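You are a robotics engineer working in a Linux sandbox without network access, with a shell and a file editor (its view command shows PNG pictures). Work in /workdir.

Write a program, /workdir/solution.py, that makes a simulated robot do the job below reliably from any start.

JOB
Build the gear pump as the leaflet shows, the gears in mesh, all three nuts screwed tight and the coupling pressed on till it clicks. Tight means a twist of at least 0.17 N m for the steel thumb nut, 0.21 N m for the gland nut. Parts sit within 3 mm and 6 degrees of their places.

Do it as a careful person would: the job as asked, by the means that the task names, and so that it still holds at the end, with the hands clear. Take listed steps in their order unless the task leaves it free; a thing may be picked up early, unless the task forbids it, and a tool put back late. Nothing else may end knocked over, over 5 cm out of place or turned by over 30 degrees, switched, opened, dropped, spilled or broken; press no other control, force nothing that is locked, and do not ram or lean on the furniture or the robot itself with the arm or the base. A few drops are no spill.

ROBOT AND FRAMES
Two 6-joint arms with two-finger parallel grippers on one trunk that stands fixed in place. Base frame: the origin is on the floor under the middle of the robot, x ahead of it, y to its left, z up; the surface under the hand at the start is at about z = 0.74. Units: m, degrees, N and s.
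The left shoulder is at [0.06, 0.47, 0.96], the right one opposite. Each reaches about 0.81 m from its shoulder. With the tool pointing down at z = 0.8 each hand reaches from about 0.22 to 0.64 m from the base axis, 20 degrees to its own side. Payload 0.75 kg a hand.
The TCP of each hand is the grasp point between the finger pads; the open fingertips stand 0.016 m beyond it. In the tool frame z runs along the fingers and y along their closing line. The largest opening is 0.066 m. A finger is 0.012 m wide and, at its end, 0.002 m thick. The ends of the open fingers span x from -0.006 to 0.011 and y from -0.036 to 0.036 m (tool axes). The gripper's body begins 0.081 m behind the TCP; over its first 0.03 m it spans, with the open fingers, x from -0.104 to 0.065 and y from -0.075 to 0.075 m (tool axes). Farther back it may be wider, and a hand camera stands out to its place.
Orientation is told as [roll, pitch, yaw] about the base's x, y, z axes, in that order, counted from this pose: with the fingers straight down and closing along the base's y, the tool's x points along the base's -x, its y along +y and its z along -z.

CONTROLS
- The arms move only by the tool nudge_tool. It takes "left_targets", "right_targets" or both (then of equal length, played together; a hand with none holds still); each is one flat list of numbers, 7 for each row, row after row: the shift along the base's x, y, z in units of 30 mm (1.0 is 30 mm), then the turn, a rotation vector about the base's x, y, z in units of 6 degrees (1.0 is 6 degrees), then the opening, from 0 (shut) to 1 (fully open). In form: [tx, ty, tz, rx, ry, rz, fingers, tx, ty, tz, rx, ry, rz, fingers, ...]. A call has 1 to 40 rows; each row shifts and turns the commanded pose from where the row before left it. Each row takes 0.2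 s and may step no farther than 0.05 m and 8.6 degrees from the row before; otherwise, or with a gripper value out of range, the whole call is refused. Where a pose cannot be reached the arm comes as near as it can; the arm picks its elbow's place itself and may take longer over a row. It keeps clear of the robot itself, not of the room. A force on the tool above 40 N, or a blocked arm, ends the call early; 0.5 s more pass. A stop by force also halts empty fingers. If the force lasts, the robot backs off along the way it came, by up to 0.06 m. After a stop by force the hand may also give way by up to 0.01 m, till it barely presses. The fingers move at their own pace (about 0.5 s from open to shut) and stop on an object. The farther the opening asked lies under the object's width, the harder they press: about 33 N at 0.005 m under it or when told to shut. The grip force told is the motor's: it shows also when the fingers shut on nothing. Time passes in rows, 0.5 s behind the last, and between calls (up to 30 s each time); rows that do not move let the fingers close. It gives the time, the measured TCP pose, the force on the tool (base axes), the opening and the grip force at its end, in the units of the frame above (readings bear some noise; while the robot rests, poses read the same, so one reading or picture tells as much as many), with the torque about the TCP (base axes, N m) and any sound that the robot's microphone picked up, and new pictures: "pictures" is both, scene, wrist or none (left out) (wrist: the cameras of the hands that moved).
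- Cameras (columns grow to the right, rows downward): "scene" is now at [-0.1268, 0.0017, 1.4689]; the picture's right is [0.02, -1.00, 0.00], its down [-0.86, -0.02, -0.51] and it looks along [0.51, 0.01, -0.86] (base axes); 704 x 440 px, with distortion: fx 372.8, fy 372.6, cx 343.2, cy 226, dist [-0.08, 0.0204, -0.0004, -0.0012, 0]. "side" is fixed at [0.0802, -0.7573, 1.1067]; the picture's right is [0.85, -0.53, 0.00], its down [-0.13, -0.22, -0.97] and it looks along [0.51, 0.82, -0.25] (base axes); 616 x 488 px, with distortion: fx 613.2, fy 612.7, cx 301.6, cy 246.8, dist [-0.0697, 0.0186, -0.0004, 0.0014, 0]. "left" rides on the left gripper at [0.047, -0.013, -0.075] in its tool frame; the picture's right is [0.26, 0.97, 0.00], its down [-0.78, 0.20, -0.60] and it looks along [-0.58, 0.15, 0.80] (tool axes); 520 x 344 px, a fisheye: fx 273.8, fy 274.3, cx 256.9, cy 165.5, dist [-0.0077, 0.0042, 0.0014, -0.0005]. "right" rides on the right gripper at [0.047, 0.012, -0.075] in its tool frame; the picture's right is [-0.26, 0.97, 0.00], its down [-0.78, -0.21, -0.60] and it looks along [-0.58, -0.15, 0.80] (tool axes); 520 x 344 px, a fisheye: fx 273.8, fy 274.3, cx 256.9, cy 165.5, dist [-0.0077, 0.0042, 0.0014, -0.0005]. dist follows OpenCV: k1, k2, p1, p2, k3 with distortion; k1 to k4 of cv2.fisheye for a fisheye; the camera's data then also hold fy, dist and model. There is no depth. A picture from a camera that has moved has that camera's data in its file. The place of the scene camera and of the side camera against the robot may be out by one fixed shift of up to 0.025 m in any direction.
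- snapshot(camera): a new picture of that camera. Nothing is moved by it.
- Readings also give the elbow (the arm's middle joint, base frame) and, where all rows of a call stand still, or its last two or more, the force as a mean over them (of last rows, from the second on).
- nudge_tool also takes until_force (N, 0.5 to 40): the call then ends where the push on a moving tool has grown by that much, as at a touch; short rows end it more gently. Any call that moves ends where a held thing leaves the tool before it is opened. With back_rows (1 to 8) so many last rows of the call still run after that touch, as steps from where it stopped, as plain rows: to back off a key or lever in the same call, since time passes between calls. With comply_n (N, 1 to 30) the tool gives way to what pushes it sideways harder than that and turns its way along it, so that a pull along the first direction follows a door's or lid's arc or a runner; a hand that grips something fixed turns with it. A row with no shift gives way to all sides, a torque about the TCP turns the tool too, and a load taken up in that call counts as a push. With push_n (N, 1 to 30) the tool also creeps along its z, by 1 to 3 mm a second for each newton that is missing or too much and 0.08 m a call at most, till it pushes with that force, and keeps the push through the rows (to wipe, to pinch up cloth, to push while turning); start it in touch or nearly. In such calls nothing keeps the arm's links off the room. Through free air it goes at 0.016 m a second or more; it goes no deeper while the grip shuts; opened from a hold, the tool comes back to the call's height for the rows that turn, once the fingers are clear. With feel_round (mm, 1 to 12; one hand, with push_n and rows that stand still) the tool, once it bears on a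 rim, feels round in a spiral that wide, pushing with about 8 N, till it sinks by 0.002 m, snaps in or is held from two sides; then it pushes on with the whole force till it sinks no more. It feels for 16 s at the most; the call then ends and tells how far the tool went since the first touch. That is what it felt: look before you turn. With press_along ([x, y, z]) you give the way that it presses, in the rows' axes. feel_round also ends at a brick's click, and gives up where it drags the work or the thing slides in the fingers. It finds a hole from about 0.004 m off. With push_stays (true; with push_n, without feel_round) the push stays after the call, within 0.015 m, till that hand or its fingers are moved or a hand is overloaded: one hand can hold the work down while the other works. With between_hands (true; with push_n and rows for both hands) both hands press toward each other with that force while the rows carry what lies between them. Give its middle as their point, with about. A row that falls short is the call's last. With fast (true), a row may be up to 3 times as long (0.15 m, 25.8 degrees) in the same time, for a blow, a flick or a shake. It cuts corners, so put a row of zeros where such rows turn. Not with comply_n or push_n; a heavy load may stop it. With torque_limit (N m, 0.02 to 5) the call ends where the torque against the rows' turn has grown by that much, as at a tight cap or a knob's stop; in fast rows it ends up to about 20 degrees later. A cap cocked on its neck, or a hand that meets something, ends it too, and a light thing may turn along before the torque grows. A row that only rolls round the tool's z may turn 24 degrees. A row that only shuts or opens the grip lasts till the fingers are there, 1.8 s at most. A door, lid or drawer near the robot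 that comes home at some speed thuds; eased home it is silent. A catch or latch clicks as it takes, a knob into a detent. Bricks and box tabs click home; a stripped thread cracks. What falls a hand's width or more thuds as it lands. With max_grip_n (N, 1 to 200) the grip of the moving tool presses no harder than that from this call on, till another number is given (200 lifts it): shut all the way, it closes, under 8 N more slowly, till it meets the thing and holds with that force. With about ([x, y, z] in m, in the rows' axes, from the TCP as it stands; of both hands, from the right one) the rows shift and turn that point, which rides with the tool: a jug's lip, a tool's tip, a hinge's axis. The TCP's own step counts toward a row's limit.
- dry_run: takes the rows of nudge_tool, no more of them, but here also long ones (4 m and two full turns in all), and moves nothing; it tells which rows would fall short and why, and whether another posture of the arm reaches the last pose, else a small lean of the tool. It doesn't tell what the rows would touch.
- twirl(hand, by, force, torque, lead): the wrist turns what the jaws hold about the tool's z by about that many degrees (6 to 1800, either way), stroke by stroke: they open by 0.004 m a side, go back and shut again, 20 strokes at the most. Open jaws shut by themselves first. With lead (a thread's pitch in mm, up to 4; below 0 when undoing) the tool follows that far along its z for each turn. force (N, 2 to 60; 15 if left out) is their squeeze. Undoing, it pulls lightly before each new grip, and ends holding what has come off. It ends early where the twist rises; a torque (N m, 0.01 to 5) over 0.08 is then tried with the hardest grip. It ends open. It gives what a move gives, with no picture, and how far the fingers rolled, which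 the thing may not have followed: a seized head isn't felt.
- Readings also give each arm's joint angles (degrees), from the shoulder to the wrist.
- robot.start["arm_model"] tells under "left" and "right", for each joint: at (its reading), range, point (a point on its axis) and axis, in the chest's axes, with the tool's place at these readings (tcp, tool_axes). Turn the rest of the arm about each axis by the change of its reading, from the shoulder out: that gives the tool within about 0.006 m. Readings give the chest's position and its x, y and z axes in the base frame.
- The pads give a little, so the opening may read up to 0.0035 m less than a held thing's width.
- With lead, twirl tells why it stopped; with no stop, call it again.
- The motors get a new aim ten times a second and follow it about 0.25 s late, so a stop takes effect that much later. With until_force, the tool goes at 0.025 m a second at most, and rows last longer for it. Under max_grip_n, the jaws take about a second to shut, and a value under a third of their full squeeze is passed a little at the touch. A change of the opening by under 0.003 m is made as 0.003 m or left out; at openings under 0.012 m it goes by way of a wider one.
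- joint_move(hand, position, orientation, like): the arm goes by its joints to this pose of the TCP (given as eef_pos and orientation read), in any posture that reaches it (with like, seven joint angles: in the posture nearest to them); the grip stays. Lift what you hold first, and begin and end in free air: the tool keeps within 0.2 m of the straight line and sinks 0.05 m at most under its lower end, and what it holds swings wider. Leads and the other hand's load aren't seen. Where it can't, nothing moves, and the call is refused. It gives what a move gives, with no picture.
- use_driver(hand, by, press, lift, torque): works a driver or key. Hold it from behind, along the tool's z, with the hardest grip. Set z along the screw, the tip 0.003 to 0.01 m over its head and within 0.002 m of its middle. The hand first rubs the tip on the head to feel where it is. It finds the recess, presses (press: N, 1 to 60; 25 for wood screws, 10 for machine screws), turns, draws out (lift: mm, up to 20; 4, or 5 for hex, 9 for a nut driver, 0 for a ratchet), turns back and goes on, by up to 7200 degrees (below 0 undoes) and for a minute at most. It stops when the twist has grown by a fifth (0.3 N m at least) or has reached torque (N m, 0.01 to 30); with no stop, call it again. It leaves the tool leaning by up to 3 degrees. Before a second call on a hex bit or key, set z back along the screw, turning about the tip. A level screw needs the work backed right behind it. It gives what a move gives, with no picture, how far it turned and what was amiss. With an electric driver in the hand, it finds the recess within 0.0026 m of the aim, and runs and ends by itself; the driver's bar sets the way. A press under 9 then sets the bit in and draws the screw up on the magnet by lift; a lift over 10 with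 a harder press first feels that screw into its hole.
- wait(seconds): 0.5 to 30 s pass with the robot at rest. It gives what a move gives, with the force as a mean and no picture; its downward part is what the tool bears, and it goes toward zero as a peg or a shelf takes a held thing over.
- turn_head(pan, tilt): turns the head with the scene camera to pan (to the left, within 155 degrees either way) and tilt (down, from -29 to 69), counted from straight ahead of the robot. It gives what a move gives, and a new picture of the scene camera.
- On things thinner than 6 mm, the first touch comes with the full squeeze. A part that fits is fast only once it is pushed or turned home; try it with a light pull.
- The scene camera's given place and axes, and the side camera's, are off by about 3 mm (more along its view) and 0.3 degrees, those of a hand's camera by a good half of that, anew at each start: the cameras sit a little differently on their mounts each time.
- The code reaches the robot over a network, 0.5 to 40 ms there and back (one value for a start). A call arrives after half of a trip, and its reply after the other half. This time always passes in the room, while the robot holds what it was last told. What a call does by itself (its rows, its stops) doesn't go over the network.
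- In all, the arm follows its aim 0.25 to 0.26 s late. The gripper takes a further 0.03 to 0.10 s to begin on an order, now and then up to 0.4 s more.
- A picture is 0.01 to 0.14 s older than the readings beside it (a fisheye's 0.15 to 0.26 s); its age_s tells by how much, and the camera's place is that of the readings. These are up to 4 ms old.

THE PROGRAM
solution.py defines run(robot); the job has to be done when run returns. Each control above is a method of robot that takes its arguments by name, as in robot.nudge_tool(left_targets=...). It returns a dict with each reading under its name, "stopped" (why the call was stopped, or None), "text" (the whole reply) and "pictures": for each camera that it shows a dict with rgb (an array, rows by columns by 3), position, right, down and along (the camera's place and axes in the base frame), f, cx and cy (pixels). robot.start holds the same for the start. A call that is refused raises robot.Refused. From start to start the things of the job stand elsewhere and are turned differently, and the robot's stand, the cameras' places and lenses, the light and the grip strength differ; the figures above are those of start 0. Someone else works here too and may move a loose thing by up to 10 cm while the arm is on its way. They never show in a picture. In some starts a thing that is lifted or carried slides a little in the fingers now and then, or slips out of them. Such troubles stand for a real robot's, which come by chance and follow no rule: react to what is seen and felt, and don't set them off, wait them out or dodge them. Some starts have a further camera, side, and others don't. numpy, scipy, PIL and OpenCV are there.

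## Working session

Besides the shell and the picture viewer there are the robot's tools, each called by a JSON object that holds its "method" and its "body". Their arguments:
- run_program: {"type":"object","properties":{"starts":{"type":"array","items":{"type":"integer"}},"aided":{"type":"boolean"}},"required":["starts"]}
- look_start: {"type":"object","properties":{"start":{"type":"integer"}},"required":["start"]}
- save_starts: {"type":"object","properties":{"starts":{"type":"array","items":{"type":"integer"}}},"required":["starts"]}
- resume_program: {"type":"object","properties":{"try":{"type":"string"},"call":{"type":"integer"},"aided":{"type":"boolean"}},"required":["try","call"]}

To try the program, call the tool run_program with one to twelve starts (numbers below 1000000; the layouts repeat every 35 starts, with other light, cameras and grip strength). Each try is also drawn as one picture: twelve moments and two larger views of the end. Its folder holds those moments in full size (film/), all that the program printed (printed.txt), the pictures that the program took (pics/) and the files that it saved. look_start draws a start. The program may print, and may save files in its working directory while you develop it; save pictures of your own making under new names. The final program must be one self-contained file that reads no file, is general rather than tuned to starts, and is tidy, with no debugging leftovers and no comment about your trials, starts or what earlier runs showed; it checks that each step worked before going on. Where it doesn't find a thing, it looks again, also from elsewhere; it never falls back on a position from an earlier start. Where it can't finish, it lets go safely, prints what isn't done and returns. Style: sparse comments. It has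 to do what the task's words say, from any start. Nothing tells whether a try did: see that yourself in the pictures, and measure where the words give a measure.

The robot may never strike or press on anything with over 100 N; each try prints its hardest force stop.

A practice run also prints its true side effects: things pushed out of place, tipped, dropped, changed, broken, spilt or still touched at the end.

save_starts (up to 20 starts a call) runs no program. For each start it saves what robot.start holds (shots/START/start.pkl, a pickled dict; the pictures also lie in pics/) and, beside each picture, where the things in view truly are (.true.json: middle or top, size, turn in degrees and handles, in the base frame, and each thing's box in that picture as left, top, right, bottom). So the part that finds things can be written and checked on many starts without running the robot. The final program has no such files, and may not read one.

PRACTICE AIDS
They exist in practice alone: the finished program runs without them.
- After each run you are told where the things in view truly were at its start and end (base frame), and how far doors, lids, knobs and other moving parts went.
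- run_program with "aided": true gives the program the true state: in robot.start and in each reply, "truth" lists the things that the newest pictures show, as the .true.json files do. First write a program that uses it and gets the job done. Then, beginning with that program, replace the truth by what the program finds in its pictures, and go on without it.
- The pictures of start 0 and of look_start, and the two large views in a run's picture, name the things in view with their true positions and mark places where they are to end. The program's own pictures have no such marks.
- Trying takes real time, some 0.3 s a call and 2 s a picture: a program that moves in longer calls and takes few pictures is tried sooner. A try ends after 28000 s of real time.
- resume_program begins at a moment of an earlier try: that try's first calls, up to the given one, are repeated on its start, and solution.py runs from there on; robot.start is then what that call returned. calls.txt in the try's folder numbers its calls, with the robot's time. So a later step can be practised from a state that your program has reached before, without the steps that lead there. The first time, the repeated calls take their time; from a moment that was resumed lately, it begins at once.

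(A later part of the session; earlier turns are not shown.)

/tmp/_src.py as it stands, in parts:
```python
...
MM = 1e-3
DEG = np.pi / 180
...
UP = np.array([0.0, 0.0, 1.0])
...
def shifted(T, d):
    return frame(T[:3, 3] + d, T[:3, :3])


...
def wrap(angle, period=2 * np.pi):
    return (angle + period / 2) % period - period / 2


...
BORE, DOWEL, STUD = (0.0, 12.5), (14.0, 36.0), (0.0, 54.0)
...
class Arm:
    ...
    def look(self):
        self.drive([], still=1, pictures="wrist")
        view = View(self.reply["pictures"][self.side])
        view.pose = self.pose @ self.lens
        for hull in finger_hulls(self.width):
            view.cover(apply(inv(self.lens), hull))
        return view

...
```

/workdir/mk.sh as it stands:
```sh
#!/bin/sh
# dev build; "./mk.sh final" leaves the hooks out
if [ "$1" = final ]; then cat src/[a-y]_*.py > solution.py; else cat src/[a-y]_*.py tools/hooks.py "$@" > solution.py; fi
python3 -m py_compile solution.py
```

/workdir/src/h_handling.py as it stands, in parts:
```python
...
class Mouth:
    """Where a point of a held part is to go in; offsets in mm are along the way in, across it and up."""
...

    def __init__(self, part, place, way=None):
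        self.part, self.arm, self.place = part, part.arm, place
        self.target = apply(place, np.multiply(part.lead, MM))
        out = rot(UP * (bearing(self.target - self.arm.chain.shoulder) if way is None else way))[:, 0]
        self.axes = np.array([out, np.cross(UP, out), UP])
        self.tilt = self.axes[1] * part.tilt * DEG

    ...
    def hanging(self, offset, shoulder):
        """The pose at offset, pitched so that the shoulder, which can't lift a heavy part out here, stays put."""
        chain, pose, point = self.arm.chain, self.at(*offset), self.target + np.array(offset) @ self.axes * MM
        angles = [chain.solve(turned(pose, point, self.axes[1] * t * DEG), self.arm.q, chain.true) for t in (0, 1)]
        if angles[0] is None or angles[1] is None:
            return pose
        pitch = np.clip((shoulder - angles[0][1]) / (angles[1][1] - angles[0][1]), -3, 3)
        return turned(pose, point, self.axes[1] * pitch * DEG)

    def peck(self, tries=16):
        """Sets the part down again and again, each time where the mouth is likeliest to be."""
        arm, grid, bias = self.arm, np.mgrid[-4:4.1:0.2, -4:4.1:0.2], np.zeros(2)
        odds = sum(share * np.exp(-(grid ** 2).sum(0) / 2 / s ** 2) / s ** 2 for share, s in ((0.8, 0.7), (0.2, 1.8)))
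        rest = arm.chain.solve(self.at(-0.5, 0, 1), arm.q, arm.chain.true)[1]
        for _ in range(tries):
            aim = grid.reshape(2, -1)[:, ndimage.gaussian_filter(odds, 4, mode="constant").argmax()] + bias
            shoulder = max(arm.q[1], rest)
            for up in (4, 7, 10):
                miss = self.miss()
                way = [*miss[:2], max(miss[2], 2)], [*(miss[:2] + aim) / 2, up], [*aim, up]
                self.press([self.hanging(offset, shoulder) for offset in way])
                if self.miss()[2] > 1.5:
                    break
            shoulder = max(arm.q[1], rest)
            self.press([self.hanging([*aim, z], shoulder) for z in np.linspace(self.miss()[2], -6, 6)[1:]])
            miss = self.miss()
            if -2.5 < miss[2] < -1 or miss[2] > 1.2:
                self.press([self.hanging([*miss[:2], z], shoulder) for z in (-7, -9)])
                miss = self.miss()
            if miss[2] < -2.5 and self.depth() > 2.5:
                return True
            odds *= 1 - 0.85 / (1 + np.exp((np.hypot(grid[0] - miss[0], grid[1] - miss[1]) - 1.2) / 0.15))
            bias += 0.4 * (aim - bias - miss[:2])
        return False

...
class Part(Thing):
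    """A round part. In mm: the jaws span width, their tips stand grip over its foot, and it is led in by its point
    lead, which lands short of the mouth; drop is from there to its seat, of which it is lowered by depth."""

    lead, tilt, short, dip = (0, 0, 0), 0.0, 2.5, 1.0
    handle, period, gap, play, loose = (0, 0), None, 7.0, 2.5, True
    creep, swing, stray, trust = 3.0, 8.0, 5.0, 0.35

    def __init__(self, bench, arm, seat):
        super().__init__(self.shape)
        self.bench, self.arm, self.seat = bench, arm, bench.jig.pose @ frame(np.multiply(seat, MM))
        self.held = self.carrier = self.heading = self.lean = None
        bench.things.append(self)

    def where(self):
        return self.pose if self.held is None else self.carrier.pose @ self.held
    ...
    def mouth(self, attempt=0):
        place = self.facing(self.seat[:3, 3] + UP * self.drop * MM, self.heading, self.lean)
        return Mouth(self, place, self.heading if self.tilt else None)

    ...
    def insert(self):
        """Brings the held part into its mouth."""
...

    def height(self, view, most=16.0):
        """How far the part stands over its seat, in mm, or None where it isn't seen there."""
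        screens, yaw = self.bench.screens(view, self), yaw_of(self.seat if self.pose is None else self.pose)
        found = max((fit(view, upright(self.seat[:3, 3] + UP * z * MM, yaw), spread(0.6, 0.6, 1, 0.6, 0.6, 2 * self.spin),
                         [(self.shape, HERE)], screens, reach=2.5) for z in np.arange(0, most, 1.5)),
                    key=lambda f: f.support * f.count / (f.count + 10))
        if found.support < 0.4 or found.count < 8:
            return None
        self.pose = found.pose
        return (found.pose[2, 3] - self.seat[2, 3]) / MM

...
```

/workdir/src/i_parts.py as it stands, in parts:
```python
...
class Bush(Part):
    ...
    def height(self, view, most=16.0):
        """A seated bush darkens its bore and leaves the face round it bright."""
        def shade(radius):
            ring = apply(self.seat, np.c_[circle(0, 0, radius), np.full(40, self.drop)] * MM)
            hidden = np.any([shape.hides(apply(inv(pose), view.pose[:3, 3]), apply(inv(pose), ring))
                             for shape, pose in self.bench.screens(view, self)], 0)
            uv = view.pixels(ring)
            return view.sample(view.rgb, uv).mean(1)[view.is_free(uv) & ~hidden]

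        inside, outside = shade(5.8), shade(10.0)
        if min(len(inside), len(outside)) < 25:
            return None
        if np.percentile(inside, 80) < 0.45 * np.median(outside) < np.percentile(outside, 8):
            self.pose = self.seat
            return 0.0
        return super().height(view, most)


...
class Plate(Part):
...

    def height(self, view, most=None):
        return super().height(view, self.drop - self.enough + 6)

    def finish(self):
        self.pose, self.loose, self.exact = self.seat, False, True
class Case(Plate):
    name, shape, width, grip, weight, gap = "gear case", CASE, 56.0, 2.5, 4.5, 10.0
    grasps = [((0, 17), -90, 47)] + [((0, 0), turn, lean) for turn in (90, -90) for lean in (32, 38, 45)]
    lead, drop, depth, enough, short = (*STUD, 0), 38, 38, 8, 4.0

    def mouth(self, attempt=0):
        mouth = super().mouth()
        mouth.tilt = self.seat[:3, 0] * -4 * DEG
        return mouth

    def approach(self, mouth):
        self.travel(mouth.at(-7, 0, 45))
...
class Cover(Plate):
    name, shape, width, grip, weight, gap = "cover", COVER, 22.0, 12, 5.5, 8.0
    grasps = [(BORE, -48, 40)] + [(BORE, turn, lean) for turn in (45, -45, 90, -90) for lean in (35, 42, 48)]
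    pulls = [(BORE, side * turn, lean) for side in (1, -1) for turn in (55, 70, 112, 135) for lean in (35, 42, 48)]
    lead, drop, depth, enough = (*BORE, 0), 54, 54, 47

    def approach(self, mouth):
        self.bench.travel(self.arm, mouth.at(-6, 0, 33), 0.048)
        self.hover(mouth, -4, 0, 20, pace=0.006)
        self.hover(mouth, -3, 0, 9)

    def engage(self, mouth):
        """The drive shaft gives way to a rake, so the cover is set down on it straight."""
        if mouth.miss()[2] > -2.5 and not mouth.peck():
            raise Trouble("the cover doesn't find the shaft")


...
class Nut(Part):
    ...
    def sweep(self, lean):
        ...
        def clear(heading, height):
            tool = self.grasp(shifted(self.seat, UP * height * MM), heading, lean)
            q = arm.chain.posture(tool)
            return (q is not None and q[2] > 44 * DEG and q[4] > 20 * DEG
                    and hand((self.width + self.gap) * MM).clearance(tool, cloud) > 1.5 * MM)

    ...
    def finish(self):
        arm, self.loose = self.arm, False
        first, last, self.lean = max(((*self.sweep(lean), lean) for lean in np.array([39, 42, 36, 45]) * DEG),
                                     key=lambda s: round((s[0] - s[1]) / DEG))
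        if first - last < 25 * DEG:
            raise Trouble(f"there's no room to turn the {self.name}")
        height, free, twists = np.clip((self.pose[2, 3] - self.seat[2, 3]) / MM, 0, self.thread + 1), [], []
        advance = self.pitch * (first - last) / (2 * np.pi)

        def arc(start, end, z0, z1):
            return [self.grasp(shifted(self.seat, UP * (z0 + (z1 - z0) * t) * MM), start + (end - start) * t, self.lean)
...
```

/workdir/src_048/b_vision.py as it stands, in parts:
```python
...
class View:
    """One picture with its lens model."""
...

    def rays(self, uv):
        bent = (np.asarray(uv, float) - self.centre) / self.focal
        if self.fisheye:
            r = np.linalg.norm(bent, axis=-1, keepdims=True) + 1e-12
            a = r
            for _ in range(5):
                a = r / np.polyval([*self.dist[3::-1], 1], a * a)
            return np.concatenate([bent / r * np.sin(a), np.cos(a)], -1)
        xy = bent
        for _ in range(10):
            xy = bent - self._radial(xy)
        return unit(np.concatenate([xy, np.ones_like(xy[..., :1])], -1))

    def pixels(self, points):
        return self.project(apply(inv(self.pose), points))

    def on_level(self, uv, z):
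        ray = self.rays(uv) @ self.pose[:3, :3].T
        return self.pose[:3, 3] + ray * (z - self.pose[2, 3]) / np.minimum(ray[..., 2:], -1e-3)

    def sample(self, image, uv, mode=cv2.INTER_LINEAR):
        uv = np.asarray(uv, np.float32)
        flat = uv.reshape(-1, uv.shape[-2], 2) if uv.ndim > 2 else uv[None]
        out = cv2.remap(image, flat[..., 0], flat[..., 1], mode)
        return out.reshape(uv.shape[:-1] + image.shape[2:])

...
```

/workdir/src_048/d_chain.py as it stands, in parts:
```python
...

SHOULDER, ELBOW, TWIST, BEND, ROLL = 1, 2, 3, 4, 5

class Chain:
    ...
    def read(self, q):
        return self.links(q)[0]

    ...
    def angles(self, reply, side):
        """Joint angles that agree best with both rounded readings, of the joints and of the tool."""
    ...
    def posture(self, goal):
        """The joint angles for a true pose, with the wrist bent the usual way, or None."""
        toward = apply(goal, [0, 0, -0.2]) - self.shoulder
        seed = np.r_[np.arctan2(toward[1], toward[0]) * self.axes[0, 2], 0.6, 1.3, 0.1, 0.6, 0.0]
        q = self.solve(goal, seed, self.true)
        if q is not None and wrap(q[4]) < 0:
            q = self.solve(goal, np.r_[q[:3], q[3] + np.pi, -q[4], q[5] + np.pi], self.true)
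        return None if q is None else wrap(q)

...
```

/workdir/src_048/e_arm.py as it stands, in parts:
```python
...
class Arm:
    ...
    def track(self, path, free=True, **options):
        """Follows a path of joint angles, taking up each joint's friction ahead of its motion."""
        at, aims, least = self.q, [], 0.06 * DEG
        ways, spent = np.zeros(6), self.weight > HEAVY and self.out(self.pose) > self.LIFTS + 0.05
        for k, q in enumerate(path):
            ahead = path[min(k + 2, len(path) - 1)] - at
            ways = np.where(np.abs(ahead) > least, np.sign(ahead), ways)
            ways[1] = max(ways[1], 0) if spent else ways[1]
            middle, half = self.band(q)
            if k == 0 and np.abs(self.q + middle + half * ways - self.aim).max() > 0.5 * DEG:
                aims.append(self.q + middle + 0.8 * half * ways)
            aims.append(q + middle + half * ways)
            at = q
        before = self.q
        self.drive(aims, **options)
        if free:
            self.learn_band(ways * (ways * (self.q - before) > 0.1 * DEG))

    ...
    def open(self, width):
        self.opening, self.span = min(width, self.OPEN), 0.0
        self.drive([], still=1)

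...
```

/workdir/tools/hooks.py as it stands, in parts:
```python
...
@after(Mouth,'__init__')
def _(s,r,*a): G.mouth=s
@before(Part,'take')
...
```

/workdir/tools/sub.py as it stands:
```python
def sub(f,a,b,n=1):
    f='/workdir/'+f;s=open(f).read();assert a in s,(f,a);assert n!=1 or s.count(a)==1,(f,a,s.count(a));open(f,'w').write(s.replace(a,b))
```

```bash
cd /workdir && grep -ln "on_level\|\.rays" tools/*.py; python3 - <<'E'
import sys,re
sys.path.insert(0,'tools')
from sub import sub
s=open('src/b_vision.py').read()
a=s.index('    def rays(self, uv):'); b=s.index('    def pixels(self, points):')
rays=s[a:b]; s=s[:a]+s[b:]
a=s.index('    def on_level('); b=s.index('    def sample(')
lev=s[a:b]; s=s[:a]+s[b:]
open('src/b_vision.py','w').write(s)
open('tools/rays.py','w').write('class _R:\n'+rays+lev+'View.rays=_R.rays; View.on_level=_R.on_level\n')
sub('src/d_chain.py','SHOULDER, ELBOW, TWIST, BEND, ROLL = 1, 2, 3, 4, 5','SHOULDER, ELBOW, BEND = 1, 2, 4')
sub('src/d_chain.py','wrap(q[4]) < 0','wrap(q[BEND]) < 0')
sub('src/e_arm.py','ways[1] = max(ways[1], 0) if spent else ways[1]','ways[SHOULDER] = max(ways[SHOULDER], 0) if spent else ways[SHOULDER]')
sub('src/h_handling.py','(shoulder - angles[0][1]) / (angles[1][1] - angles[0][1])','(shoulder - angles[0][SHOULDER]) / (angles[1] - angles[0])[SHOULDER]')
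sub('src/h_handling.py','arm.q, arm.chain.true)[1]\n','arm.q, arm.chain.true)[SHOULDER]\n')
s=open('src/h_handling.py').read().replace('max(arm.q[1], rest)','max(arm.q[SHOULDER], rest)'); open('src/h_handling.py','w').write(s)
sub('src/i_parts.py','q[2] > 44 * DEG and q[4] > 20 * DEG','q[ELBOW] > 44 * DEG and q[BEND] > 20 * DEG')
sub('src/h_handling.py','def __init__(self, part, place, way=None):','def __init__(self, part, place, way=None, tilt=None):')
sub('src/h_handling.py','self.tilt = self.axes[1] * part.tilt * DEG','self.tilt = self.axes[1] * part.tilt * DEG if tilt is None else tilt')
sub('src/i_parts.py','''        mouth = super().mouth()
        mouth.tilt = self.seat[:3, 0] * -4 * DEG
        return mouth
''','''        return Mouth(self, shifted(self.seat, UP * self.drop * MM), tilt=self.seat[:3, 0] * -4 * DEG)
''')
sub('src/i_parts.py','''    def height(self, view, most=None):
        return super().height(view, self.drop - self.enough + 6)

''','')
sub('src/h_handling.py','''    def height(self, view, most=16.0):''','''    def height(self, view):''')
sub('src/h_handling.py','np.arange(0, most, 1.5)','np.arange(0, self.proud, 1.5)')
sub('src/i_parts.py','''    def height(self, view, most=16.0):''','''    def height(self, view):''')
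sub('src/i_parts.py','super().height(view, most)','super().height(view)')
E
grep -n "height(" src/*.py
```

```text
src/h_handling.py:329:    def height(self, view):
src/h_handling.py:346:            height = self.height(view)
src/i_parts.py:9:    def height(self, view):
src/i_parts.py:24:        return super().height(view)
src/i_parts.py:333:                    seen = self.height(arm.look(), self.thread + 3)
```

```bash
cd /workdir && python3 - <<'E'
import sys,re
sys.path.insert(0,'tools')
from sub import sub
sub('src/h_handling.py','''    handle, period, gap, play, loose = (0, 0), None, 7.0, 2.5, True
    creep, swing, stray, trust = 3.0, 8.0, 5.0, 0.35
''','''    handle, period, gap, loose = (0, 0), None, 7.0, True
    play, proud = 2.5, 16.0  # it counts as seated up to play, and is looked for up to proud, over its seat
    creep, swing, stray, trust = 3.0, 8.0, 5.0, 0.35
''')
sub('src/i_parts.py','''    lead, drop, depth, enough, short = (*STUD, 0), 38, 38, 8, 4.0''','''    lead, drop, depth, enough, short, proud = (*STUD, 0), 38, 38, 8, 4.0, 36.0''')
sub('src/i_parts.py','''    lead, drop, depth, enough = (*BORE, 0), 54, 54, 47''','''    lead, drop, depth, enough, proud = (*BORE, 0), 54, 54, 47, 13.0''')
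sub('src/i_parts.py','''        arm, self.loose = self.arm, False
        first''','''        arm, self.loose, self.proud = self.arm, False, self.thread + 3
        first''')
sub('src/i_parts.py','self.height(arm.look(), self.thread + 3)','self.height(arm.look())')
E
./mk.sh && time python3 tools/mock2.py 2>&1 | tail -5; cat tools/mock2.py | head -60
```

```text
    return Mouth(self, shifted(self.seat, UP * self.drop * MM), tilt=self.seat[:3, 0] * -4 * DEG)
  File "/workdir/solution.py", line 2029, in w
    G.fits=[]; r=f(s,*a,**k); g(s,r,*a,**k); return r
                              ~^^^^^^^^^^^^
TypeError: _() got an unexpected keyword argument 'tilt'
"""kinematic stand-in with all fits stubbed as good, only to catch crashes"""
import sys,os,pickle,json,numpy as np
src=open('/workdir/tools/mock.py').read()
src=src[:src.index("m=Mock()")].replace("g=runpy.run_path('/workdir/solution.py')","g={'__name__':'sol'};exec(compile(open('/workdir/solution.py').read(),'/workdir/solution.py','exec'),g)")
src=src.replace('s.w[h]=max(r[6]*.066,float(os.environ.get("W",.007)))','s.w[h]=max(r[6]*.066,getattr(g["G"].job.bench,h).span)')
exec(src)
for f in('log.txt','views.pkl','drive.pkl'):
    if os.path.exists(f):os.remove(f)
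real=g['_fit']
def fake(view,guess,cov,things,*a,**k):
    if not view.fisheye:return real(view,guess,cov,things,*a,**k)
    return g['Fit'](guess,np.linalg.inv(g['spread'](.3,.3,.3,.1,.1,.1)),.8,100)
g['_fit']=fake
m=Mock()
def survey(s,sight,parts):
    T=list(st['truth'])
    for p in parts:
        t=next(t for t in T if t['name']==g['TRUE'].get(p.name,p.name));T.remove(t)
        if p.pose is None:p.pose=g['shifted'](g['upright']([*t['centre'][:2],.74],np.radians(t['yaw']+90)),s.jig.pose[:3,3]-[.575,.03,.74])
g['Bench'].survey=survey
g['Survey'].board=lambda s,k:np.array([[.70+.2*z,y,.74+z] for y in np.arange(-.02,.36,.006) for z in np.arange(0,.27,.01)])
g['G'].pics=False
_n=m.nudge_tool
def nshut(p):
    p.__dict__['_k']=p.__dict__.get('_k',0)+.1;return p._k*1.5
def n(**k):
    r=_n(**k)
    if g['G'].job.bench.left.push>14:r['text']='heard: snap'
    for h in('left','right'):r[h+'_moment']=[0,0,.5 if len(g['G'].job.todo or [])and isinstance(g['G'].job.todo[0],g['Nut']) and nshut(g['G'].job.todo[0])>40 else .05]
    return r
m.nudge_tool=n
g['run'](m)
real	0m12.102s
user	0m11.888s
sys	0m0.379s
```

```bash
cd /workdir && sed -i "s/^def _(s,r,\*a): G.mouth=s/def _(s,r,*a,**k): G.mouth=s/" tools/hooks.py && ./mk.sh && time python3 tools/mock2.py 2>&1 | tail -5; ./mk.sh final; wc solution.py; grep -n "open(\|pickle\|truth" solution.py | head
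```

```text
#961 the pump is built
 1964 11176 91425 solution.py
835:    def open(self, width):
1399:        arm.open((self.width + gap) * MM)
1810:            arm.open((self.width + self.gap) * MM)
1823:            arm.open((self.width + self.gap) * MM)
real	0m32.987s
user	0m32.691s
sys	0m0.596s
```

```bash
cd /workdir && ./mk.sh && rm -rf src_049 && cp -r src src_049
```

```text
(no output)
```

{"method": "run_program", "body": {"starts": [63,64,65,66,67,68,69,35,36,37,38,39], "aided": false}}

```text
start 63: the program ran to its end; ended at 1719 s after 1083 calls; force stops 0; side effects: none; picture: runs/049_start63/film.png
truly, at the start (base frame, m): dowel pin middle [0.585, 0.25, 0.76], turned -90.0 degrees; dowel pin middle [0.585, 0.202, 0.76], turned -90.0 degrees; carbon bush middle [0.484, 0.186, 0.747], turned -59.0 degrees; carbon bush middle [0.452, 0.14, 0.747], turned -74.0 degrees; gear case middle [0.508, -0.128, 0.748], turned -93.0 degrees; drive gear middle [0.585, 0.364, 0.785], turned -79.0 degrees; idler gear middle [0.585, 0.304, 0.766], turned -79.0 degrees; pump cover middle [0.639, -0.211, 0.752], turned -89.0 degrees; shaft seal middle [0.374, 0.235, 0.747], turned -105.0 degrees; steel thumb nut middle [0.453, -0.013, 0.75], turned -120.0 degrees; steel thumb nut middle [0.375, -0.167, 0.75], turned -112.0 degrees; gland nut middle [0.515, -0.249, 0.75], turned -74.0 degrees; shaft coupling middle [0.407, 0.293, 0.752], turned -96.0 degrees
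truly, at the end (base frame, m): dowel pin middle [0.589, 0.066, 0.787], turned 169.0 degrees; dowel pin middle [0.589, -0.006, 0.786], turned 176.0 degrees; carbon bush middle [0.575, 0.043, 0.775], turned 34.0 degrees; carbon bush middle [0.575, 0.018, 0.775], turned 12.0 degrees; gear case middle [0.574, 0.03, 0.79], turned -90.0 degrees; drive gear middle [0.575, 0.043, 0.811], turned -55.0 degrees; idler gear middle [0.575, 0.018, 0.792], turned -146.0 degrees; pump cover middle [0.575, 0.03, 0.81], turned -90.0 degrees; shaft seal middle [0.575, 0.043, 0.824], turned -52.0 degrees; steel thumb nut middle [0.575, 0.084, 0.818], turned -96.0 degrees; steel thumb nut middle [0.575, -0.024, 0.818], turned 161.0 degrees; gland nut middle [0.575, 0.042, 0.825], turned 22.0 degrees; shaft coupling middle [0.575, 0.043, 0.851], turned -52.0 degrees
#206 gear case: the gear case isn't where it was
#888 gland nut: the right hand holds nothing
#1083 the pump is built

start 64: the program ran to its end; ended at 1688 s after 1073 calls; force stops 0; side effects: none; picture: runs/049_start64/film.png
truly, at the start (base frame, m): dowel pin middle [0.585, 0.25, 0.76], turned -90.0 degrees; dowel pin middle [0.585, 0.202, 0.76], turned -90.0 degrees; carbon bush middle [0.484, 0.128, 0.747], turned -64.0 degrees; carbon bush middle [0.425, 0.176, 0.747], turned -61.0 degrees; gear case middle [0.516, -0.173, 0.748], turned -89.0 degrees; drive gear middle [0.585, 0.364, 0.785], turned -79.0 degrees; idler gear middle [0.585, 0.304, 0.766], turned -79.0 degrees; pump cover middle [0.614, -0.192, 0.752], turned -78.0 degrees; shaft seal middle [0.372, 0.287, 0.747], turned -129.0 degrees; steel thumb nut middle [0.359, -0.106, 0.75], turned -81.0 degrees; steel thumb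 nut middle [0.442, -0.072, 0.75], turned -70.0 degrees; gland nut middle [0.36, -0.256, 0.75], turned -103.0 degrees; shaft coupling middle [0.499, 0.4, 0.752], turned -115.0 degrees
truly, at the end (base frame, m): dowel pin middle [0.589, 0.066, 0.787], turned 169.0 degrees; dowel pin middle [0.589, -0.006, 0.787], turned -169.0 degrees; carbon bush middle [0.575, 0.042, 0.775], turned -121.0 degrees; carbon bush middle [0.575, 0.017, 0.775], turned 5.0 degrees; gear case middle [0.575, 0.03, 0.79], turned -90.0 degrees; drive gear middle [0.575, 0.042, 0.811], turned -176.0 degrees; idler gear middle [0.575, 0.017, 0.792], turned -129.0 degrees; pump cover middle [0.574, 0.029, 0.81], turned -90.0 degrees; shaft seal middle [0.574, 0.042, 0.824], turned -63.0 degrees; steel thumb nut middle [0.575, -0.024, 0.818], turned -166.0 degrees; steel thumb nut middle [0.575, 0.084, 0.818], turned -89.0 degrees; gland nut middle [0.574, 0.042, 0.825], turned -28.0 degrees; shaft coupling middle [0.575, 0.042, 0.851], turned 143.0 degrees
#1073 the pump is built

start 65: the program ran to its end; ended at 1674 s after 1023 calls; force stops 0; side effects: none; picture: runs/049_start65/film.png
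truly, at the start (base frame, m): dowel pin middle [0.585, 0.25, 0.76], turned -90.0 degrees; dowel pin middle [0.585, 0.202, 0.76], turned -90.0 degrees; carbon bush middle [0.446, 0.198, 0.747], turned -67.0 degrees; carbon bush middle [0.448, 0.232, 0.747], turned -87.0 degrees; gear case middle [0.511, -0.156, 0.748], turned -86.0 degrees; drive gear middle [0.585, 0.364, 0.785], turned -79.0 degrees; idler gear middle [0.585, 0.304, 0.766], turned -79.0 degrees; pump cover middle [0.639, -0.129, 0.752], turned -129.0 degrees; shaft seal middle [0.519, 0.294, 0.747], turned -85.0 degrees; steel thumb nut middle [0.377, -0.057, 0.75], turned -118.0 degrees; steel thumb nut middle [0.512, -0.26, 0.75], turned -89.0 degrees; gland nut middle [0.336, -0.16, 0.75], turned -128.0 degrees; shaft coupling middle [0.358, 0.246, 0.752], turned -121.0 degrees
truly, at the end (base frame, m): dowel pin middle [0.589, 0.066, 0.787], turned 169.0 degrees; dowel pin middle [0.589, -0.006, 0.787], turned 173.0 degrees; carbon bush middle [0.575, 0.042, 0.775], turned 22.0 degrees; carbon bush middle [0.575, 0.017, 0.775], turned -3.0 degrees; gear case middle [0.575, 0.03, 0.79], turned -90.0 degrees; drive gear middle [0.575, 0.042, 0.811], turned -56.0 degrees; idler gear middle [0.575, 0.017, 0.792], turned -144.0 degrees; pump cover middle [0.575, 0.029, 0.81], turned -90.0 degrees; shaft seal middle [0.575, 0.042, 0.824], turned -47.0 degrees; steel thumb nut middle [0.575, 0.084, 0.818], turned -98.0 degrees; steel thumb nut middle [0.575, -0.024, 0.818], turned 166.0 degrees; gland nut middle [0.575, 0.042, 0.825], turned -126.0 degrees; shaft coupling middle [0.575, 0.042, 0.851], turned -67.0 degrees
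#1023 the pump is built

start 66: the program ran to its end; ended at 1661 s after 1030 calls; force stops 0; side effects: none; picture: runs/049_start66/film.png
truly, at the start (base frame, m): dowel pin middle [0.585, 0.25, 0.76], turned -90.0 degrees; dowel pin middle [0.585, 0.202, 0.76], turned -90.0 degrees; carbon bush middle [0.51, 0.065, 0.747], turned -54.0 degrees; carbon bush middle [0.359, 0.128, 0.747], turned -73.0 degrees; gear case middle [0.493, -0.203, 0.748], turned -92.0 degrees; drive gear middle [0.585, 0.364, 0.785], turned -79.0 degrees; idler gear middle [0.585, 0.304, 0.766], turned -79.0 degrees; pump cover middle [0.688, -0.188, 0.752], turned -90.0 degrees; shaft seal middle [0.41, 0.234, 0.747], turned -86.0 degrees; steel thumb nut middle [0.39, -0.062, 0.75], turned -88.0 degrees; steel thumb nut middle [0.551, -0.207, 0.75], turned -93.0 degrees; gland nut middle [0.308, -0.178, 0.75], turned -77.0 degrees; shaft coupling middle [0.413, 0.323, 0.752], turned -122.0 degrees
truly, at the end (base frame, m): dowel pin middle [0.589, 0.066, 0.787], turned 169.0 degrees; dowel pin middle [0.589, -0.006, 0.787], turned 175.0 degrees; carbon bush middle [0.575, 0.042, 0.775], turned -75.0 degrees; carbon bush middle [0.575, 0.017, 0.775], turned 26.0 degrees; gear case middle [0.574, 0.03, 0.79], turned -90.0 degrees; drive gear middle [0.575, 0.042, 0.811], turned -57.0 degrees; idler gear middle [0.575, 0.017, 0.792], turned -142.0 degrees; pump cover middle [0.574, 0.03, 0.81], turned -90.0 degrees; shaft seal middle [0.574, 0.042, 0.824], turned -34.0 degrees; steel thumb nut middle [0.575, 0.084, 0.818], turned -73.0 degrees; steel thumb nut middle [0.575, -0.024, 0.818], turned -165.0 degrees; gland nut middle [0.575, 0.042, 0.825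], turned -69.0 degrees; shaft coupling middle [0.575, 0.042, 0.851], turned -83.0 degrees
#1030 the pump is built

start 67: the program ran to its end; ended at 1591 s after 1043 calls; force stops 0; side effects: none; picture: runs/049_start67/film.png
truly, at the start (base frame, m): dowel pin middle [0.585, 0.25, 0.76], turned -90.0 degrees; dowel pin middle [0.585, 0.202, 0.76], turned -90.0 degrees; carbon bush middle [0.496, 0.198, 0.747], turned -89.0 degrees; carbon bush middle [0.588, 0.133, 0.747], turned -91.0 degrees; gear case middle [0.512, -0.214, 0.748], turned -103.0 degrees; drive gear middle [0.585, 0.364, 0.785], turned -79.0 degrees; idler gear middle [0.585, 0.304, 0.766], turned -79.0 degrees; pump cover middle [0.635, -0.126, 0.752], turned -131.0 degrees; shaft seal middle [0.444, 0.241, 0.747], turned -117.0 degrees; steel thumb nut middle [0.38, -0.069, 0.75], turned -54.0 degrees; steel thumb nut middle [0.396, -0.208, 0.75], turned -79.0 degrees; gland nut middle [0.318, -0.114, 0.75], turned -109.0 degrees; shaft coupling middle [0.373, 0.277, 0.752], turned -106.0 degrees
truly, at the end (base frame, m): dowel pin middle [0.589, 0.066, 0.787], turned 169.0 degrees; dowel pin middle [0.589, -0.006, 0.787], turned -169.0 degrees; carbon bush middle [0.575, 0.017, 0.775], turned -173.0 degrees; carbon bush middle [0.575, 0.042, 0.775], turned -31.0 degrees; gear case middle [0.574, 0.03, 0.79], turned -90.0 degrees; drive gear middle [0.575, 0.042, 0.811], turned -48.0 degrees; idler gear middle [0.575, 0.017, 0.792], turned -9.0 degrees; pump cover middle [0.574, 0.029, 0.81], turned -90.0 degrees; shaft seal middle [0.574, 0.042, 0.824], turned -64.0 degrees; steel thumb nut middle [0.575, 0.084, 0.818], turned -38.0 degrees; steel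 thumb nut middle [0.575, -0.024, 0.818], turned -176.0 degrees; gland nut middle [0.575, 0.042, 0.825], turned -78.0 degrees; shaft coupling middle [0.575, 0.042, 0.851], turned -50.0 degrees
#47 bush: the bush isn't where it was
#1043 the pump is built

start 68: the program ran to its end; ended at 791 s after 509 calls; force stops 0; side effects: none; picture: runs/049_start68/film.png
truly, at the start (base frame, m): dowel pin middle [0.585, 0.25, 0.76], turned -90.0 degrees; dowel pin middle [0.585, 0.202, 0.76], turned -90.0 degrees; carbon bush middle [0.462, 0.172, 0.747], turned -90.0 degrees; carbon bush middle [0.403, 0.167, 0.747], turned -126.0 degrees; gear case middle [0.51, -0.167, 0.748], turned -97.0 degrees; drive gear middle [0.585, 0.364, 0.785], turned -79.0 degrees; idler gear middle [0.585, 0.304, 0.766], turned -79.0 degrees; pump cover middle [0.668, -0.103, 0.752], turned -111.0 degrees; shaft seal middle [0.463, 0.317, 0.747], turned -92.0 degrees; steel thumb nut middle [0.432, -0.122, 0.75], turned -102.0 degrees; steel thumb nut middle [0.481, -0.06, 0.75], turned -64.0 degrees; gland nut middle [0.501, -0.303, 0.75], turned -100.0 degrees; shaft coupling middle [0.379, 0.253, 0.752], turned -85.0 degrees
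truly, at the end (base frame, m): dowel pin middle [0.589, 0.066, 0.787], turned 169.0 degrees; dowel pin middle [0.589, -0.006, 0.787], turned -179.0 degrees; carbon bush middle [0.575, 0.018, 0.775], turned 1.0 degrees; carbon bush middle [0.575, 0.043, 0.775], turned -30.0 degrees; gear case middle [0.575, 0.031, 0.79], turned -90.0 degrees; drive gear middle [0.575, 0.043, 0.811], turned -52.0 degrees; idler gear middle [0.575, 0.018, 0.792], turned -147.0 degrees; pump cover middle [0.574, 0.031, 0.81], turned -90.0 degrees; shaft seal middle [0.463, 0.317, 0.747], turned -92.0 degrees; steel thumb nut middle [0.51, -0.097, 0.75], turned -74.0 degrees; steel thumb nut middle [0.481, -0.06, 0.75], turned -64.0 degrees; gland nut middle [0.501, -0.303, 0.75], turned -100.0 degrees; shaft coupling middle [0.379, 0.253, 0.752], turned -85.0 degrees
#450 thumb nut: the thumb nut isn't where it was
#458 thumb nut: the thumb nut isn't where it was
#466 thumb nut: the thumb nut isn't where it was
#474 thumb nut: the thumb nut isn't where it was
#482 thumb nut: the thumb nut isn't where it was
#490 thumb nut: the thumb nut isn't where it was
#498 thumb nut: the thumb nut isn't where it was
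#506 thumb nut: the thumb nut isn't where it was
#506 stopped: the thumb nut couldn't be put on
#509 not done: thumb nut, thumb nut, seal, gland nut, coupling

start 69: the program ran to its end; ended at 1693 s after 1102 calls; force stops 0; side effects: none; picture: runs/049_start69/film.png
truly, at the start (base frame, m): dowel pin middle [0.585, 0.25, 0.76], turned -90.0 degrees; dowel pin middle [0.585, 0.202, 0.76], turned -90.0 degrees; carbon bush middle [0.5, 0.108, 0.747], turned -70.0 degrees; carbon bush middle [0.536, 0.142, 0.747], turned -97.0 degrees; gear case middle [0.503, -0.152, 0.748], turned -93.0 degrees; drive gear middle [0.585, 0.364, 0.785], turned -79.0 degrees; idler gear middle [0.585, 0.304, 0.766], turned -79.0 degrees; pump cover middle [0.663, -0.105, 0.752], turned -124.0 degrees; shaft seal middle [0.488, 0.332, 0.747], turned -79.0 degrees; steel thumb nut middle [0.382, -0.14, 0.75], turned -123.0 degrees; steel thumb nut middle [0.449, -0.05, 0.75], turned -53.0 degrees; gland nut middle [0.493, -0.267, 0.75], turned -86.0 degrees; shaft coupling middle [0.518, 0.396, 0.752], turned -92.0 degrees
truly, at the end (base frame, m): dowel pin middle [0.589, 0.066, 0.786], turned 169.0 degrees; dowel pin middle [0.589, -0.006, 0.786], turned -170.0 degrees; carbon bush middle [0.575, 0.018, 0.775], turned -134.0 degrees; carbon bush middle [0.575, 0.043, 0.775], turned -54.0 degrees; gear case middle [0.574, 0.031, 0.79], turned -90.0 degrees; drive gear middle [0.575, 0.043, 0.811], turned -34.0 degrees; idler gear middle [0.575, 0.018, 0.792], turned -128.0 degrees; pump cover middle [0.575, 0.031, 0.81], turned -90.0 degrees; shaft seal middle [0.574, 0.043, 0.824], turned -31.0 degrees; steel thumb nut middle [0.575, -0.024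, 0.818], turned 145.0 degrees; steel thumb nut middle [0.575, 0.084, 0.818], turned -57.0 degrees; gland nut middle [0.575, 0.043, 0.825], turned 9.0 degrees; shaft coupling middle [0.575, 0.043, 0.851], turned -50.0 degrees
#225 gear case: the left hand holds nothing
#903 gland nut: the right hand holds nothing
#1102 the pump is built

start 35: the program ran to its end; ended at 1658 s after 1057 calls; force stops 0; side effects: none; picture: runs/049_start35/film.png
truly, at the start (base frame, m): dowel pin middle [0.585, 0.25, 0.76], turned -90.0 degrees; dowel pin middle [0.585, 0.202, 0.76], turned -90.0 degrees; carbon bush middle [0.416, 0.087, 0.747], turned -119.0 degrees; carbon bush middle [0.363, 0.126, 0.747], turned -54.0 degrees; gear case middle [0.494, -0.177, 0.748], turned -93.0 degrees; drive gear middle [0.585, 0.364, 0.785], turned -79.0 degrees; idler gear middle [0.585, 0.304, 0.766], turned -79.0 degrees; pump cover middle [0.658, -0.192, 0.752], turned -77.0 degrees; shaft seal middle [0.473, 0.183, 0.747], turned -88.0 degrees; steel thumb nut middle [0.388, -0.088, 0.75], turned -84.0 degrees; steel thumb nut middle [0.313, -0.071, 0.75], turned -68.0 degrees; gland nut middle [0.362, -0.218, 0.75], turned -69.0 degrees; shaft coupling middle [0.389, 0.286, 0.752], turned -64.0 degrees
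truly, at the end (base frame, m): dowel pin middle [0.589, 0.066, 0.786], turned 167.0 degrees; dowel pin middle [0.589, -0.006, 0.787], turned 171.0 degrees; carbon bush middle [0.575, 0.043, 0.775], turned -168.0 degrees; carbon bush middle [0.575, 0.018, 0.775], turned 41.0 degrees; gear case middle [0.574, 0.031, 0.79], turned -90.0 degrees; drive gear middle [0.575, 0.043, 0.811], turned -169.0 degrees; idler gear middle [0.574, 0.018, 0.792], turned -138.0 degrees; pump cover middle [0.574, 0.031, 0.81], turned -90.0 degrees; shaft seal middle [0.574, 0.043, 0.824], turned -8.0 degrees; steel thumb nut middle [0.575, -0.024, 0.818], turned -70.0 degrees; steel thumb nut middle [0.575, 0.084, 0.818], turned -27.0 degrees; gland nut middle [0.575, 0.043, 0.825], turned 150.0 degrees; shaft coupling middle [0.575, 0.043, 0.851], turned 9.0 degrees
#1057 the pump is built

start 36: the program ran to its end; ended at 1706 s after 1125 calls; force stops 0; side effects: none; picture: runs/049_start36/film.png
truly, at the start (base frame, m): dowel pin middle [0.585, 0.25, 0.76], turned -90.0 degrees; dowel pin middle [0.585, 0.202, 0.76], turned -90.0 degrees; carbon bush middle [0.387, 0.159, 0.747], turned -94.0 degrees; carbon bush middle [0.509, 0.17, 0.747], turned -68.0 degrees; gear case middle [0.494, -0.134, 0.748], turned -99.0 degrees; drive gear middle [0.585, 0.364, 0.785], turned -79.0 degrees; idler gear middle [0.585, 0.304, 0.766], turned -79.0 degrees; pump cover middle [0.642, -0.192, 0.752], turned -85.0 degrees; shaft seal middle [0.517, 0.283, 0.747], turned -63.0 degrees; steel thumb nut middle [0.422, -0.124, 0.75], turned -103.0 degrees; steel thumb nut middle [0.359, -0.165, 0.75], turned -108.0 degrees; gland nut middle [0.358, -0.248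, 0.75], turned -76.0 degrees; shaft coupling middle [0.405, 0.337, 0.752], turned -57.0 degrees
truly, at the end (base frame, m): dowel pin middle [0.589, 0.066, 0.786], turned 169.0 degrees; dowel pin middle [0.589, -0.006, 0.786], turned -174.0 degrees; carbon bush middle [0.575, 0.018, 0.775], turned -147.0 degrees; carbon bush middle [0.575, 0.043, 0.775], turned -131.0 degrees; gear case middle [0.574, 0.03, 0.79], turned -90.0 degrees; drive gear middle [0.574, 0.043, 0.811], turned -169.0 degrees; idler gear middle [0.575, 0.018, 0.792], turned 10.0 degrees; pump cover middle [0.574, 0.031, 0.81], turned -90.0 degrees; shaft seal middle [0.574, 0.043, 0.824], turned -140.0 degrees; steel thumb nut middle [0.575, 0.084, 0.818], turned -94.0 degrees; steel thumb nut middle [0.575, -0.024, 0.818], turned 123.0 degrees; gland nut middle [0.574, 0.043, 0.825], turned -2.0 degrees; shaft coupling middle [0.574, 0.043, 0.851], turned -140.0 degrees
#1125 the pump is built

start 37: the program ran to its end; ended at 1614 s after 989 calls; force stops 0; side effects: none; picture: runs/049_start37/film.png
truly, at the start (base frame, m): dowel pin middle [0.585, 0.25, 0.76], turned -90.0 degrees; dowel pin middle [0.585, 0.202, 0.76], turned -90.0 degrees; carbon bush middle [0.459, 0.083, 0.747], turned -53.0 degrees; carbon bush middle [0.53, 0.208, 0.747], turned -87.0 degrees; gear case middle [0.514, -0.19, 0.748], turned -94.0 degrees; drive gear middle [0.585, 0.364, 0.785], turned -79.0 degrees; idler gear middle [0.585, 0.304, 0.766], turned -79.0 degrees; pump cover middle [0.65, -0.183, 0.752], turned -86.0 degrees; shaft seal middle [0.451, 0.298, 0.747], turned -87.0 degrees; steel thumb nut middle [0.412, -0.001, 0.75], turned -94.0 degrees; steel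 thumb nut middle [0.371, -0.17, 0.75], turned -62.0 degrees; gland nut middle [0.41, -0.269, 0.75], turned -129.0 degrees; shaft coupling middle [0.403, 0.266, 0.752], turned -78.0 degrees
truly, at the end (base frame, m): dowel pin middle [0.589, 0.066, 0.787], turned 169.0 degrees; dowel pin middle [0.589, -0.006, 0.787], turned 177.0 degrees; carbon bush middle [0.575, 0.018, 0.775], turned -102.0 degrees; carbon bush middle [0.575, 0.043, 0.775], turned -151.0 degrees; gear case middle [0.575, 0.03, 0.79], turned -90.0 degrees; drive gear middle [0.575, 0.043, 0.811], turned -168.0 degrees; idler gear middle [0.575, 0.018, 0.792], turned -136.0 degrees; pump cover middle [0.574, 0.031, 0.81], turned -90.0 degrees; shaft seal middle [0.574, 0.043, 0.824], turned -167.0 degrees; steel thumb nut middle [0.575, 0.084, 0.818], turned -147.0 degrees; steel thumb nut middle [0.575, -0.024, 0.818], turned -41.0 degrees; gland nut middle [0.574, 0.043, 0.825], turned 99.0 degrees; shaft coupling middle [0.574, 0.043, 0.851], turned -147.0 degrees
#989 the pump is built

start 38: the program ran to its end; ended at 1627 s after 1050 calls; force stops 0; side effects: none; picture: runs/049_start38/film.png
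truly, at the start (base frame, m): dowel pin middle [0.585, 0.25, 0.76], turned -90.0 degrees; dowel pin middle [0.585, 0.202, 0.76], turned -90.0 degrees; carbon bush middle [0.485, 0.192, 0.747], turned -87.0 degrees; carbon bush middle [0.388, 0.162, 0.747], turned -67.0 degrees; gear case middle [0.531, -0.182, 0.748], turned -92.0 degrees; drive gear middle [0.585, 0.364, 0.785], turned -79.0 degrees; idler gear middle [0.585, 0.304, 0.766], turned -79.0 degrees; pump cover middle [0.664, -0.125, 0.752], turned -94.0 degrees; shaft seal middle [0.513, 0.331, 0.747], turned -117.0 degrees; steel thumb nut middle [0.373, -0.042, 0.75], turned -81.0 degrees; steel thumb nut middle [0.378, -0.132, 0.75], turned -64.0 degrees; gland nut middle [0.34, -0.197, 0.75], turned -99.0 degrees; shaft coupling middle [0.359, 0.23, 0.752], turned -80.0 degrees
truly, at the end (base frame, m): dowel pin middle [0.589, 0.066, 0.786], turned 169.0 degrees; dowel pin middle [0.589, -0.006, 0.786], turned 180.0 degrees; carbon bush middle [0.575, 0.043, 0.775], turned -137.0 degrees; carbon bush middle [0.575, 0.018, 0.775], turned -123.0 degrees; gear case middle [0.574, 0.031, 0.79], turned -90.0 degrees; drive gear middle [0.575, 0.043, 0.811], turned -165.0 degrees; idler gear middle [0.574, 0.018, 0.792], turned -141.0 degrees; pump cover middle [0.575, 0.031, 0.81], turned -90.0 degrees; shaft seal middle [0.575, 0.043, 0.824], turned 160.0 degrees; steel thumb nut middle [0.575, 0.084, 0.818], turned -120.0 degrees; steel thumb nut middle [0.575, -0.024, 0.818], turned -147.0 degrees; gland nut middle [0.575, 0.043, 0.825], turned -28.0 degrees; shaft coupling middle [0.575, 0.043, 0.851], turned 3.0 degrees
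#1050 the pump is built

start 39: the program ran to its end; ended at 1594 s after 1012 calls; force stops 0; side effects: none; picture: runs/049_start39/film.png
truly, at the start (base frame, m): dowel pin middle [0.585, 0.25, 0.76], turned -90.0 degrees; dowel pin middle [0.585, 0.202, 0.76], turned -90.0 degrees; carbon bush middle [0.575, 0.151, 0.747], turned -97.0 degrees; carbon bush middle [0.409, 0.178, 0.747], turned -98.0 degrees; gear case middle [0.507, -0.213, 0.748], turned -103.0 degrees; drive gear middle [0.585, 0.364, 0.785], turned -79.0 degrees; idler gear middle [0.585, 0.304, 0.766], turned -79.0 degrees; pump cover middle [0.625, -0.217, 0.752], turned -81.0 degrees; shaft seal middle [0.441, 0.311, 0.747], turned -107.0 degrees; steel thumb nut middle [0.417, -0.064, 0.75], turned -68.0 degrees; steel thumb nut middle [0.495, -0.09, 0.75], turned -57.0 degrees; gland nut middle [0.318, -0.165, 0.75], turned -97.0 degrees; shaft coupling middle [0.421, 0.229, 0.752], turned -72.0 degrees
truly, at the end (base frame, m): dowel pin middle [0.589, 0.066, 0.787], turned 169.0 degrees; dowel pin middle [0.589, -0.006, 0.787], turned -169.0 degrees; carbon bush middle [0.575, 0.042, 0.775], turned -120.0 degrees; carbon bush middle [0.575, 0.018, 0.775], turned -16.0 degrees; gear case middle [0.574, 0.031, 0.79], turned -90.0 degrees; drive gear middle [0.575, 0.042, 0.811], turned -48.0 degrees; idler gear middle [0.574, 0.017, 0.792], turned -8.0 degrees; pump cover middle [0.574, 0.03, 0.81], turned -90.0 degrees; shaft seal middle [0.574, 0.042, 0.824], turned -59.0 degrees; steel thumb nut middle [0.575, 0.084, 0.818], turned -66.0 degrees; steel thumb nut middle [0.575, -0.024, 0.818], turned -34.0 degrees; gland nut middle [0.574, 0.042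, 0.825], turned -89.0 degrees; shaft coupling middle [0.575, 0.042, 0.851], turned -14.0 degrees
#1012 the pump is built
```

```bash
cd /workdir; grep -n "STEP thumb" runs/049_start68/log.txt; sed -n '/STEP thumb/,$p' runs/049_start68/log.txt | cut -c1-170 | head -70; grep -n survey runs/049_start68/log.txt | head -24 | cut -c1-120; cat tools/crop.py
```

```text
319:STEP thumb nut #440 t653
STEP thumb nut #440 t653
  take #440 thumb nut right heading -29 lean 42 put 24 [ 427.1 -114.2    0. ]
    fit #447 spot thumb nut [ 2.  -0.8  0.1 -0.   0.2 -0. ] 0.72 56 pic 140 ok 
    fit #450 spot thumb nut [-0.1  0.1 -0.1 -0.  -0.  -0. ] 0.03 3 pic 141 NO 
!! #450 thumb nut: the thumb nut isn't where it was
    survey #454 thumb nut [504. -91.   0.] 
    survey #454 thumb nut [475.8 -52.    0. ] 
    survey #454 seal [457.5 323.    0. ] 
    survey #454 gland nut [ 496.9 -297.1   -0. ] 
    survey #454 coupling [373.5 261.5   0. ] 
  take #454 thumb nut right heading -27 lean 42 put 24 [504. -91.   0.]
    fit #458 spot thumb nut [-0.4  1.6 -0.1  0.   0.   0. ] 0.27 21 pic 142 NO 
!! #458 thumb nut: the thumb nut isn't where it was
    survey #462 thumb nut [504. -91.   0.] 
    survey #462 thumb nut [475.8 -52.    0. ] 
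    survey #462 seal [457.5 323.    0. ] 
    survey #462 gland nut [ 496.9 -297.1   -0. ] 
    survey #462 coupling [373.5 261.5   0. ] 
  take #462 thumb nut right heading -27 lean 42 put 24 [504. -91.   0.]
    fit #466 spot thumb nut [ 0.3  3.3 -0.6  0.1  0.1  0. ] 0.30 24 pic 143 NO 
!! #466 thumb nut: the thumb nut isn't where it was
    survey #470 thumb nut [507.  -92.5   0. ] 
    survey #470 thumb nut [475.8 -52.    0. ] 
    survey #470 seal [457.5 323.    0. ] 
    survey #470 gland nut [ 496.9 -297.1   -0. ] 
    survey #470 coupling [373.5 261.5   0. ] 
  take #470 thumb nut right heading -27 lean 42 put 24 [507.  -92.5   0. ]
    fit #474 spot thumb nut [-3.   3.8 -0.7 -0.  -0.1 -0. ] 0.31 24 pic 144 NO 
!! #474 thumb nut: the thumb nut isn't where it was
    survey #478 thumb nut [505.5 -92.5   0. ] 
    survey #478 thumb nut [475.8 -52.    0. ] 
    survey #478 seal [457.5 323.    0. ] 
    survey #478 gland nut [ 496.9 -297.1   -0. ] 
    survey #478 coupling [373.5 261.5   0. ] 
  take #478 thumb nut right heading -27 lean 42 put 24 [505.5 -92.5   0. ]
    fit #482 spot thumb nut [-1.2  4.6 -1.1  0.1  0.  -0. ] 0.26 21 pic 145 NO 
!! #482 thumb nut: the thumb nut isn't where it was
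    survey #486 thumb nut [507.  -92.5   0. ] 
    survey #486 thumb nut [475.8 -52.    0. ] 
    survey #486 seal [457.5 323.    0. ] 
    survey #486 gland nut [ 496.9 -297.1   -0. ] 
    survey #486 coupling [373.5 261.5   0. ] 
  take #486 thumb nut right heading -27 lean 42 put 24 [507.  -92.5   0. ]
    fit #490 spot thumb nut [-3.1  3.5 -0.7 -0.1 -0.1 -0. ] 0.30 24 pic 146 NO 
!! #490 thumb nut: the thumb nut isn't where it was
    survey #494 thumb nut [507.  -92.5   0. ] 
    survey #494 thumb nut [475.8 -52.    0. ] 
    survey #494 seal [457.5 323.    0. ] 
    survey #494 gland nut [ 496.9 -297.1   -0. ] 
    survey #494 coupling [373.5 261.5   0. ] 
  take #494 thumb nut right heading -27 lean 42 put 24 [507.  -92.5   0. ]
    fit #498 spot thumb nut [-6.3  0.3 -0.4 -0.1 -0.1 -0. ] 0.35 28 pic 147 NO 
!! #498 thumb nut: the thumb nut isn't where it was
    survey #502 thumb nut [504. -91.   0.] 
    survey #502 thumb nut [475.8 -52.    0. ] 
    survey #502 seal [457.5 323.    0. ] 
    survey #502 gland nut [ 496.9 -297.1   -0. ] 
    survey #502 coupling [373.5 261.5   0. ] 
  take #502 thumb nut right heading -27 lean 42 put 24 [504. -91.   0.]
    fit #506 spot thumb nut [-4.3  3.6 -1.2  0.  -0.  -0. ] 0.37 30 pic 148 NO 
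!! #506 thumb nut: the thumb nut isn't where it was
!! #506 stopped: the thumb nut couldn't be put on
!! #509 not done: thumb nut, thumb nut, seal, gland nut, coupling
END #509 t791
2:    survey #7 bush [456. 179.   0.] 
3:    survey #7 bush [397.5 173.    0. ] 
4:    survey #7 gear case [ 504.6 -159.    -7. ] 
5:    survey #7 cover [663.1 -95.4 -21. ] 
6:    survey #7 thumb nut [ 430.5 -118.     0. ] 
7:    survey #7 thumb nut [477. -55.   0.] 
8:    survey #7 seal [457.5 323.    0. ] 
9:    survey #7 gland nut [ 496.5 -296.5    0. ] 
10:    survey #7 coupling [373.5 261.5   0. ] 
141:    survey #192 gear case [ 504.6 -159.    -7. ] 
142:    survey #192 cover [663.1 -95.4 -21. ] 
143:    survey #192 thumb nut [ 430.5 -118.     0. ] 
144:    survey #192 thumb nut [477. -55.   0.] 
145:    survey #192 seal [457.5 323.    0. ] 
146:    survey #192 gland nut [ 496.5 -296.5    0. ] 
147:    survey #192 coupling [373.5 261.5   0. ] 
256:    survey #343 cover [663.1 -95.4 -21. ] 
257:    survey #343 thumb nut [ 427.2 -114.    -0. ] 
258:    survey #343 thumb nut [475.8 -51.9   0. ] 
259:    survey #343 seal [457.5 323.    0. ] 
260:    survey #343 gland nut [ 496.8 -296.9   -0. ] 
261:    survey #343 coupling [373.5 261.5   0. ] 
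324:    survey #454 thumb nut [504. -91.   0.] 
325:    survey #454 thumb nut [475.8 -52.    0. ] 
"""crop.py RUN:n,n,n RUN:n ... [-c cols] [-w half] [-s scale] -> pics/m.png : fits redrawn, cropped around the fitted thing"""
import sys;sys.path.insert(0,'/workdir/tools')
from dev import *
import dev
args=sys.argv[1:];opt={'-c':4,'-w':60,'-s':3,'-r':0}
for k in opt:
    if k in args:i=args.index(k);opt[k]=float(args[i+1]);del args[i:i+2]
ims=[]
for a in args:
    run,ns=a.split(':');V={m['n']:m for m in views(run)}
    for n in map(int,ns.split(',')):
        m=V[n];v=m['view']();things=[(getattr(dev,s),p) for s,p in m['things']];scr=[(getattr(dev,s),p) for s,p in m['screens']]
        c=v.pixels(apply(m['found']@things[0][1],things[0][0].cloud).mean(0)[None])[0].astype(int);w=int(opt['-w'])
        x0,y0=np.clip(c[0]-w,0,max(0,v.rgb.shape[1]-2*w)),np.clip(c[1]-w,0,max(0,v.rgb.shape[0]-2*w))
        for items in ([[]] if opt['-r'] else [])+[[(m['found'],things,scr)]]:
            ims.append(draw(v,items,opt['-s'],(x0,y0,x0+2*w,y0+2*w),text='%s %d %.2f'%(run[-3:],n,m['support'])))
sheet(ims,int(opt['-c']))
```

```bash
cd /workdir && python3 - <<'E'
import cv2,numpy as np
ims=[cv2.imread('runs/049_start68/dbg/%03d.jpg'%n) for n in (140,141,142,148)]
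cv2.imwrite('pics/m.png',cv2.resize(np.vstack([np.hstack(ims[:2]),np.hstack(ims[2:])]),None,fx=.8,fy=.8,interpolation=cv2.INTER_AREA))
E
```

```text
(no output)
```

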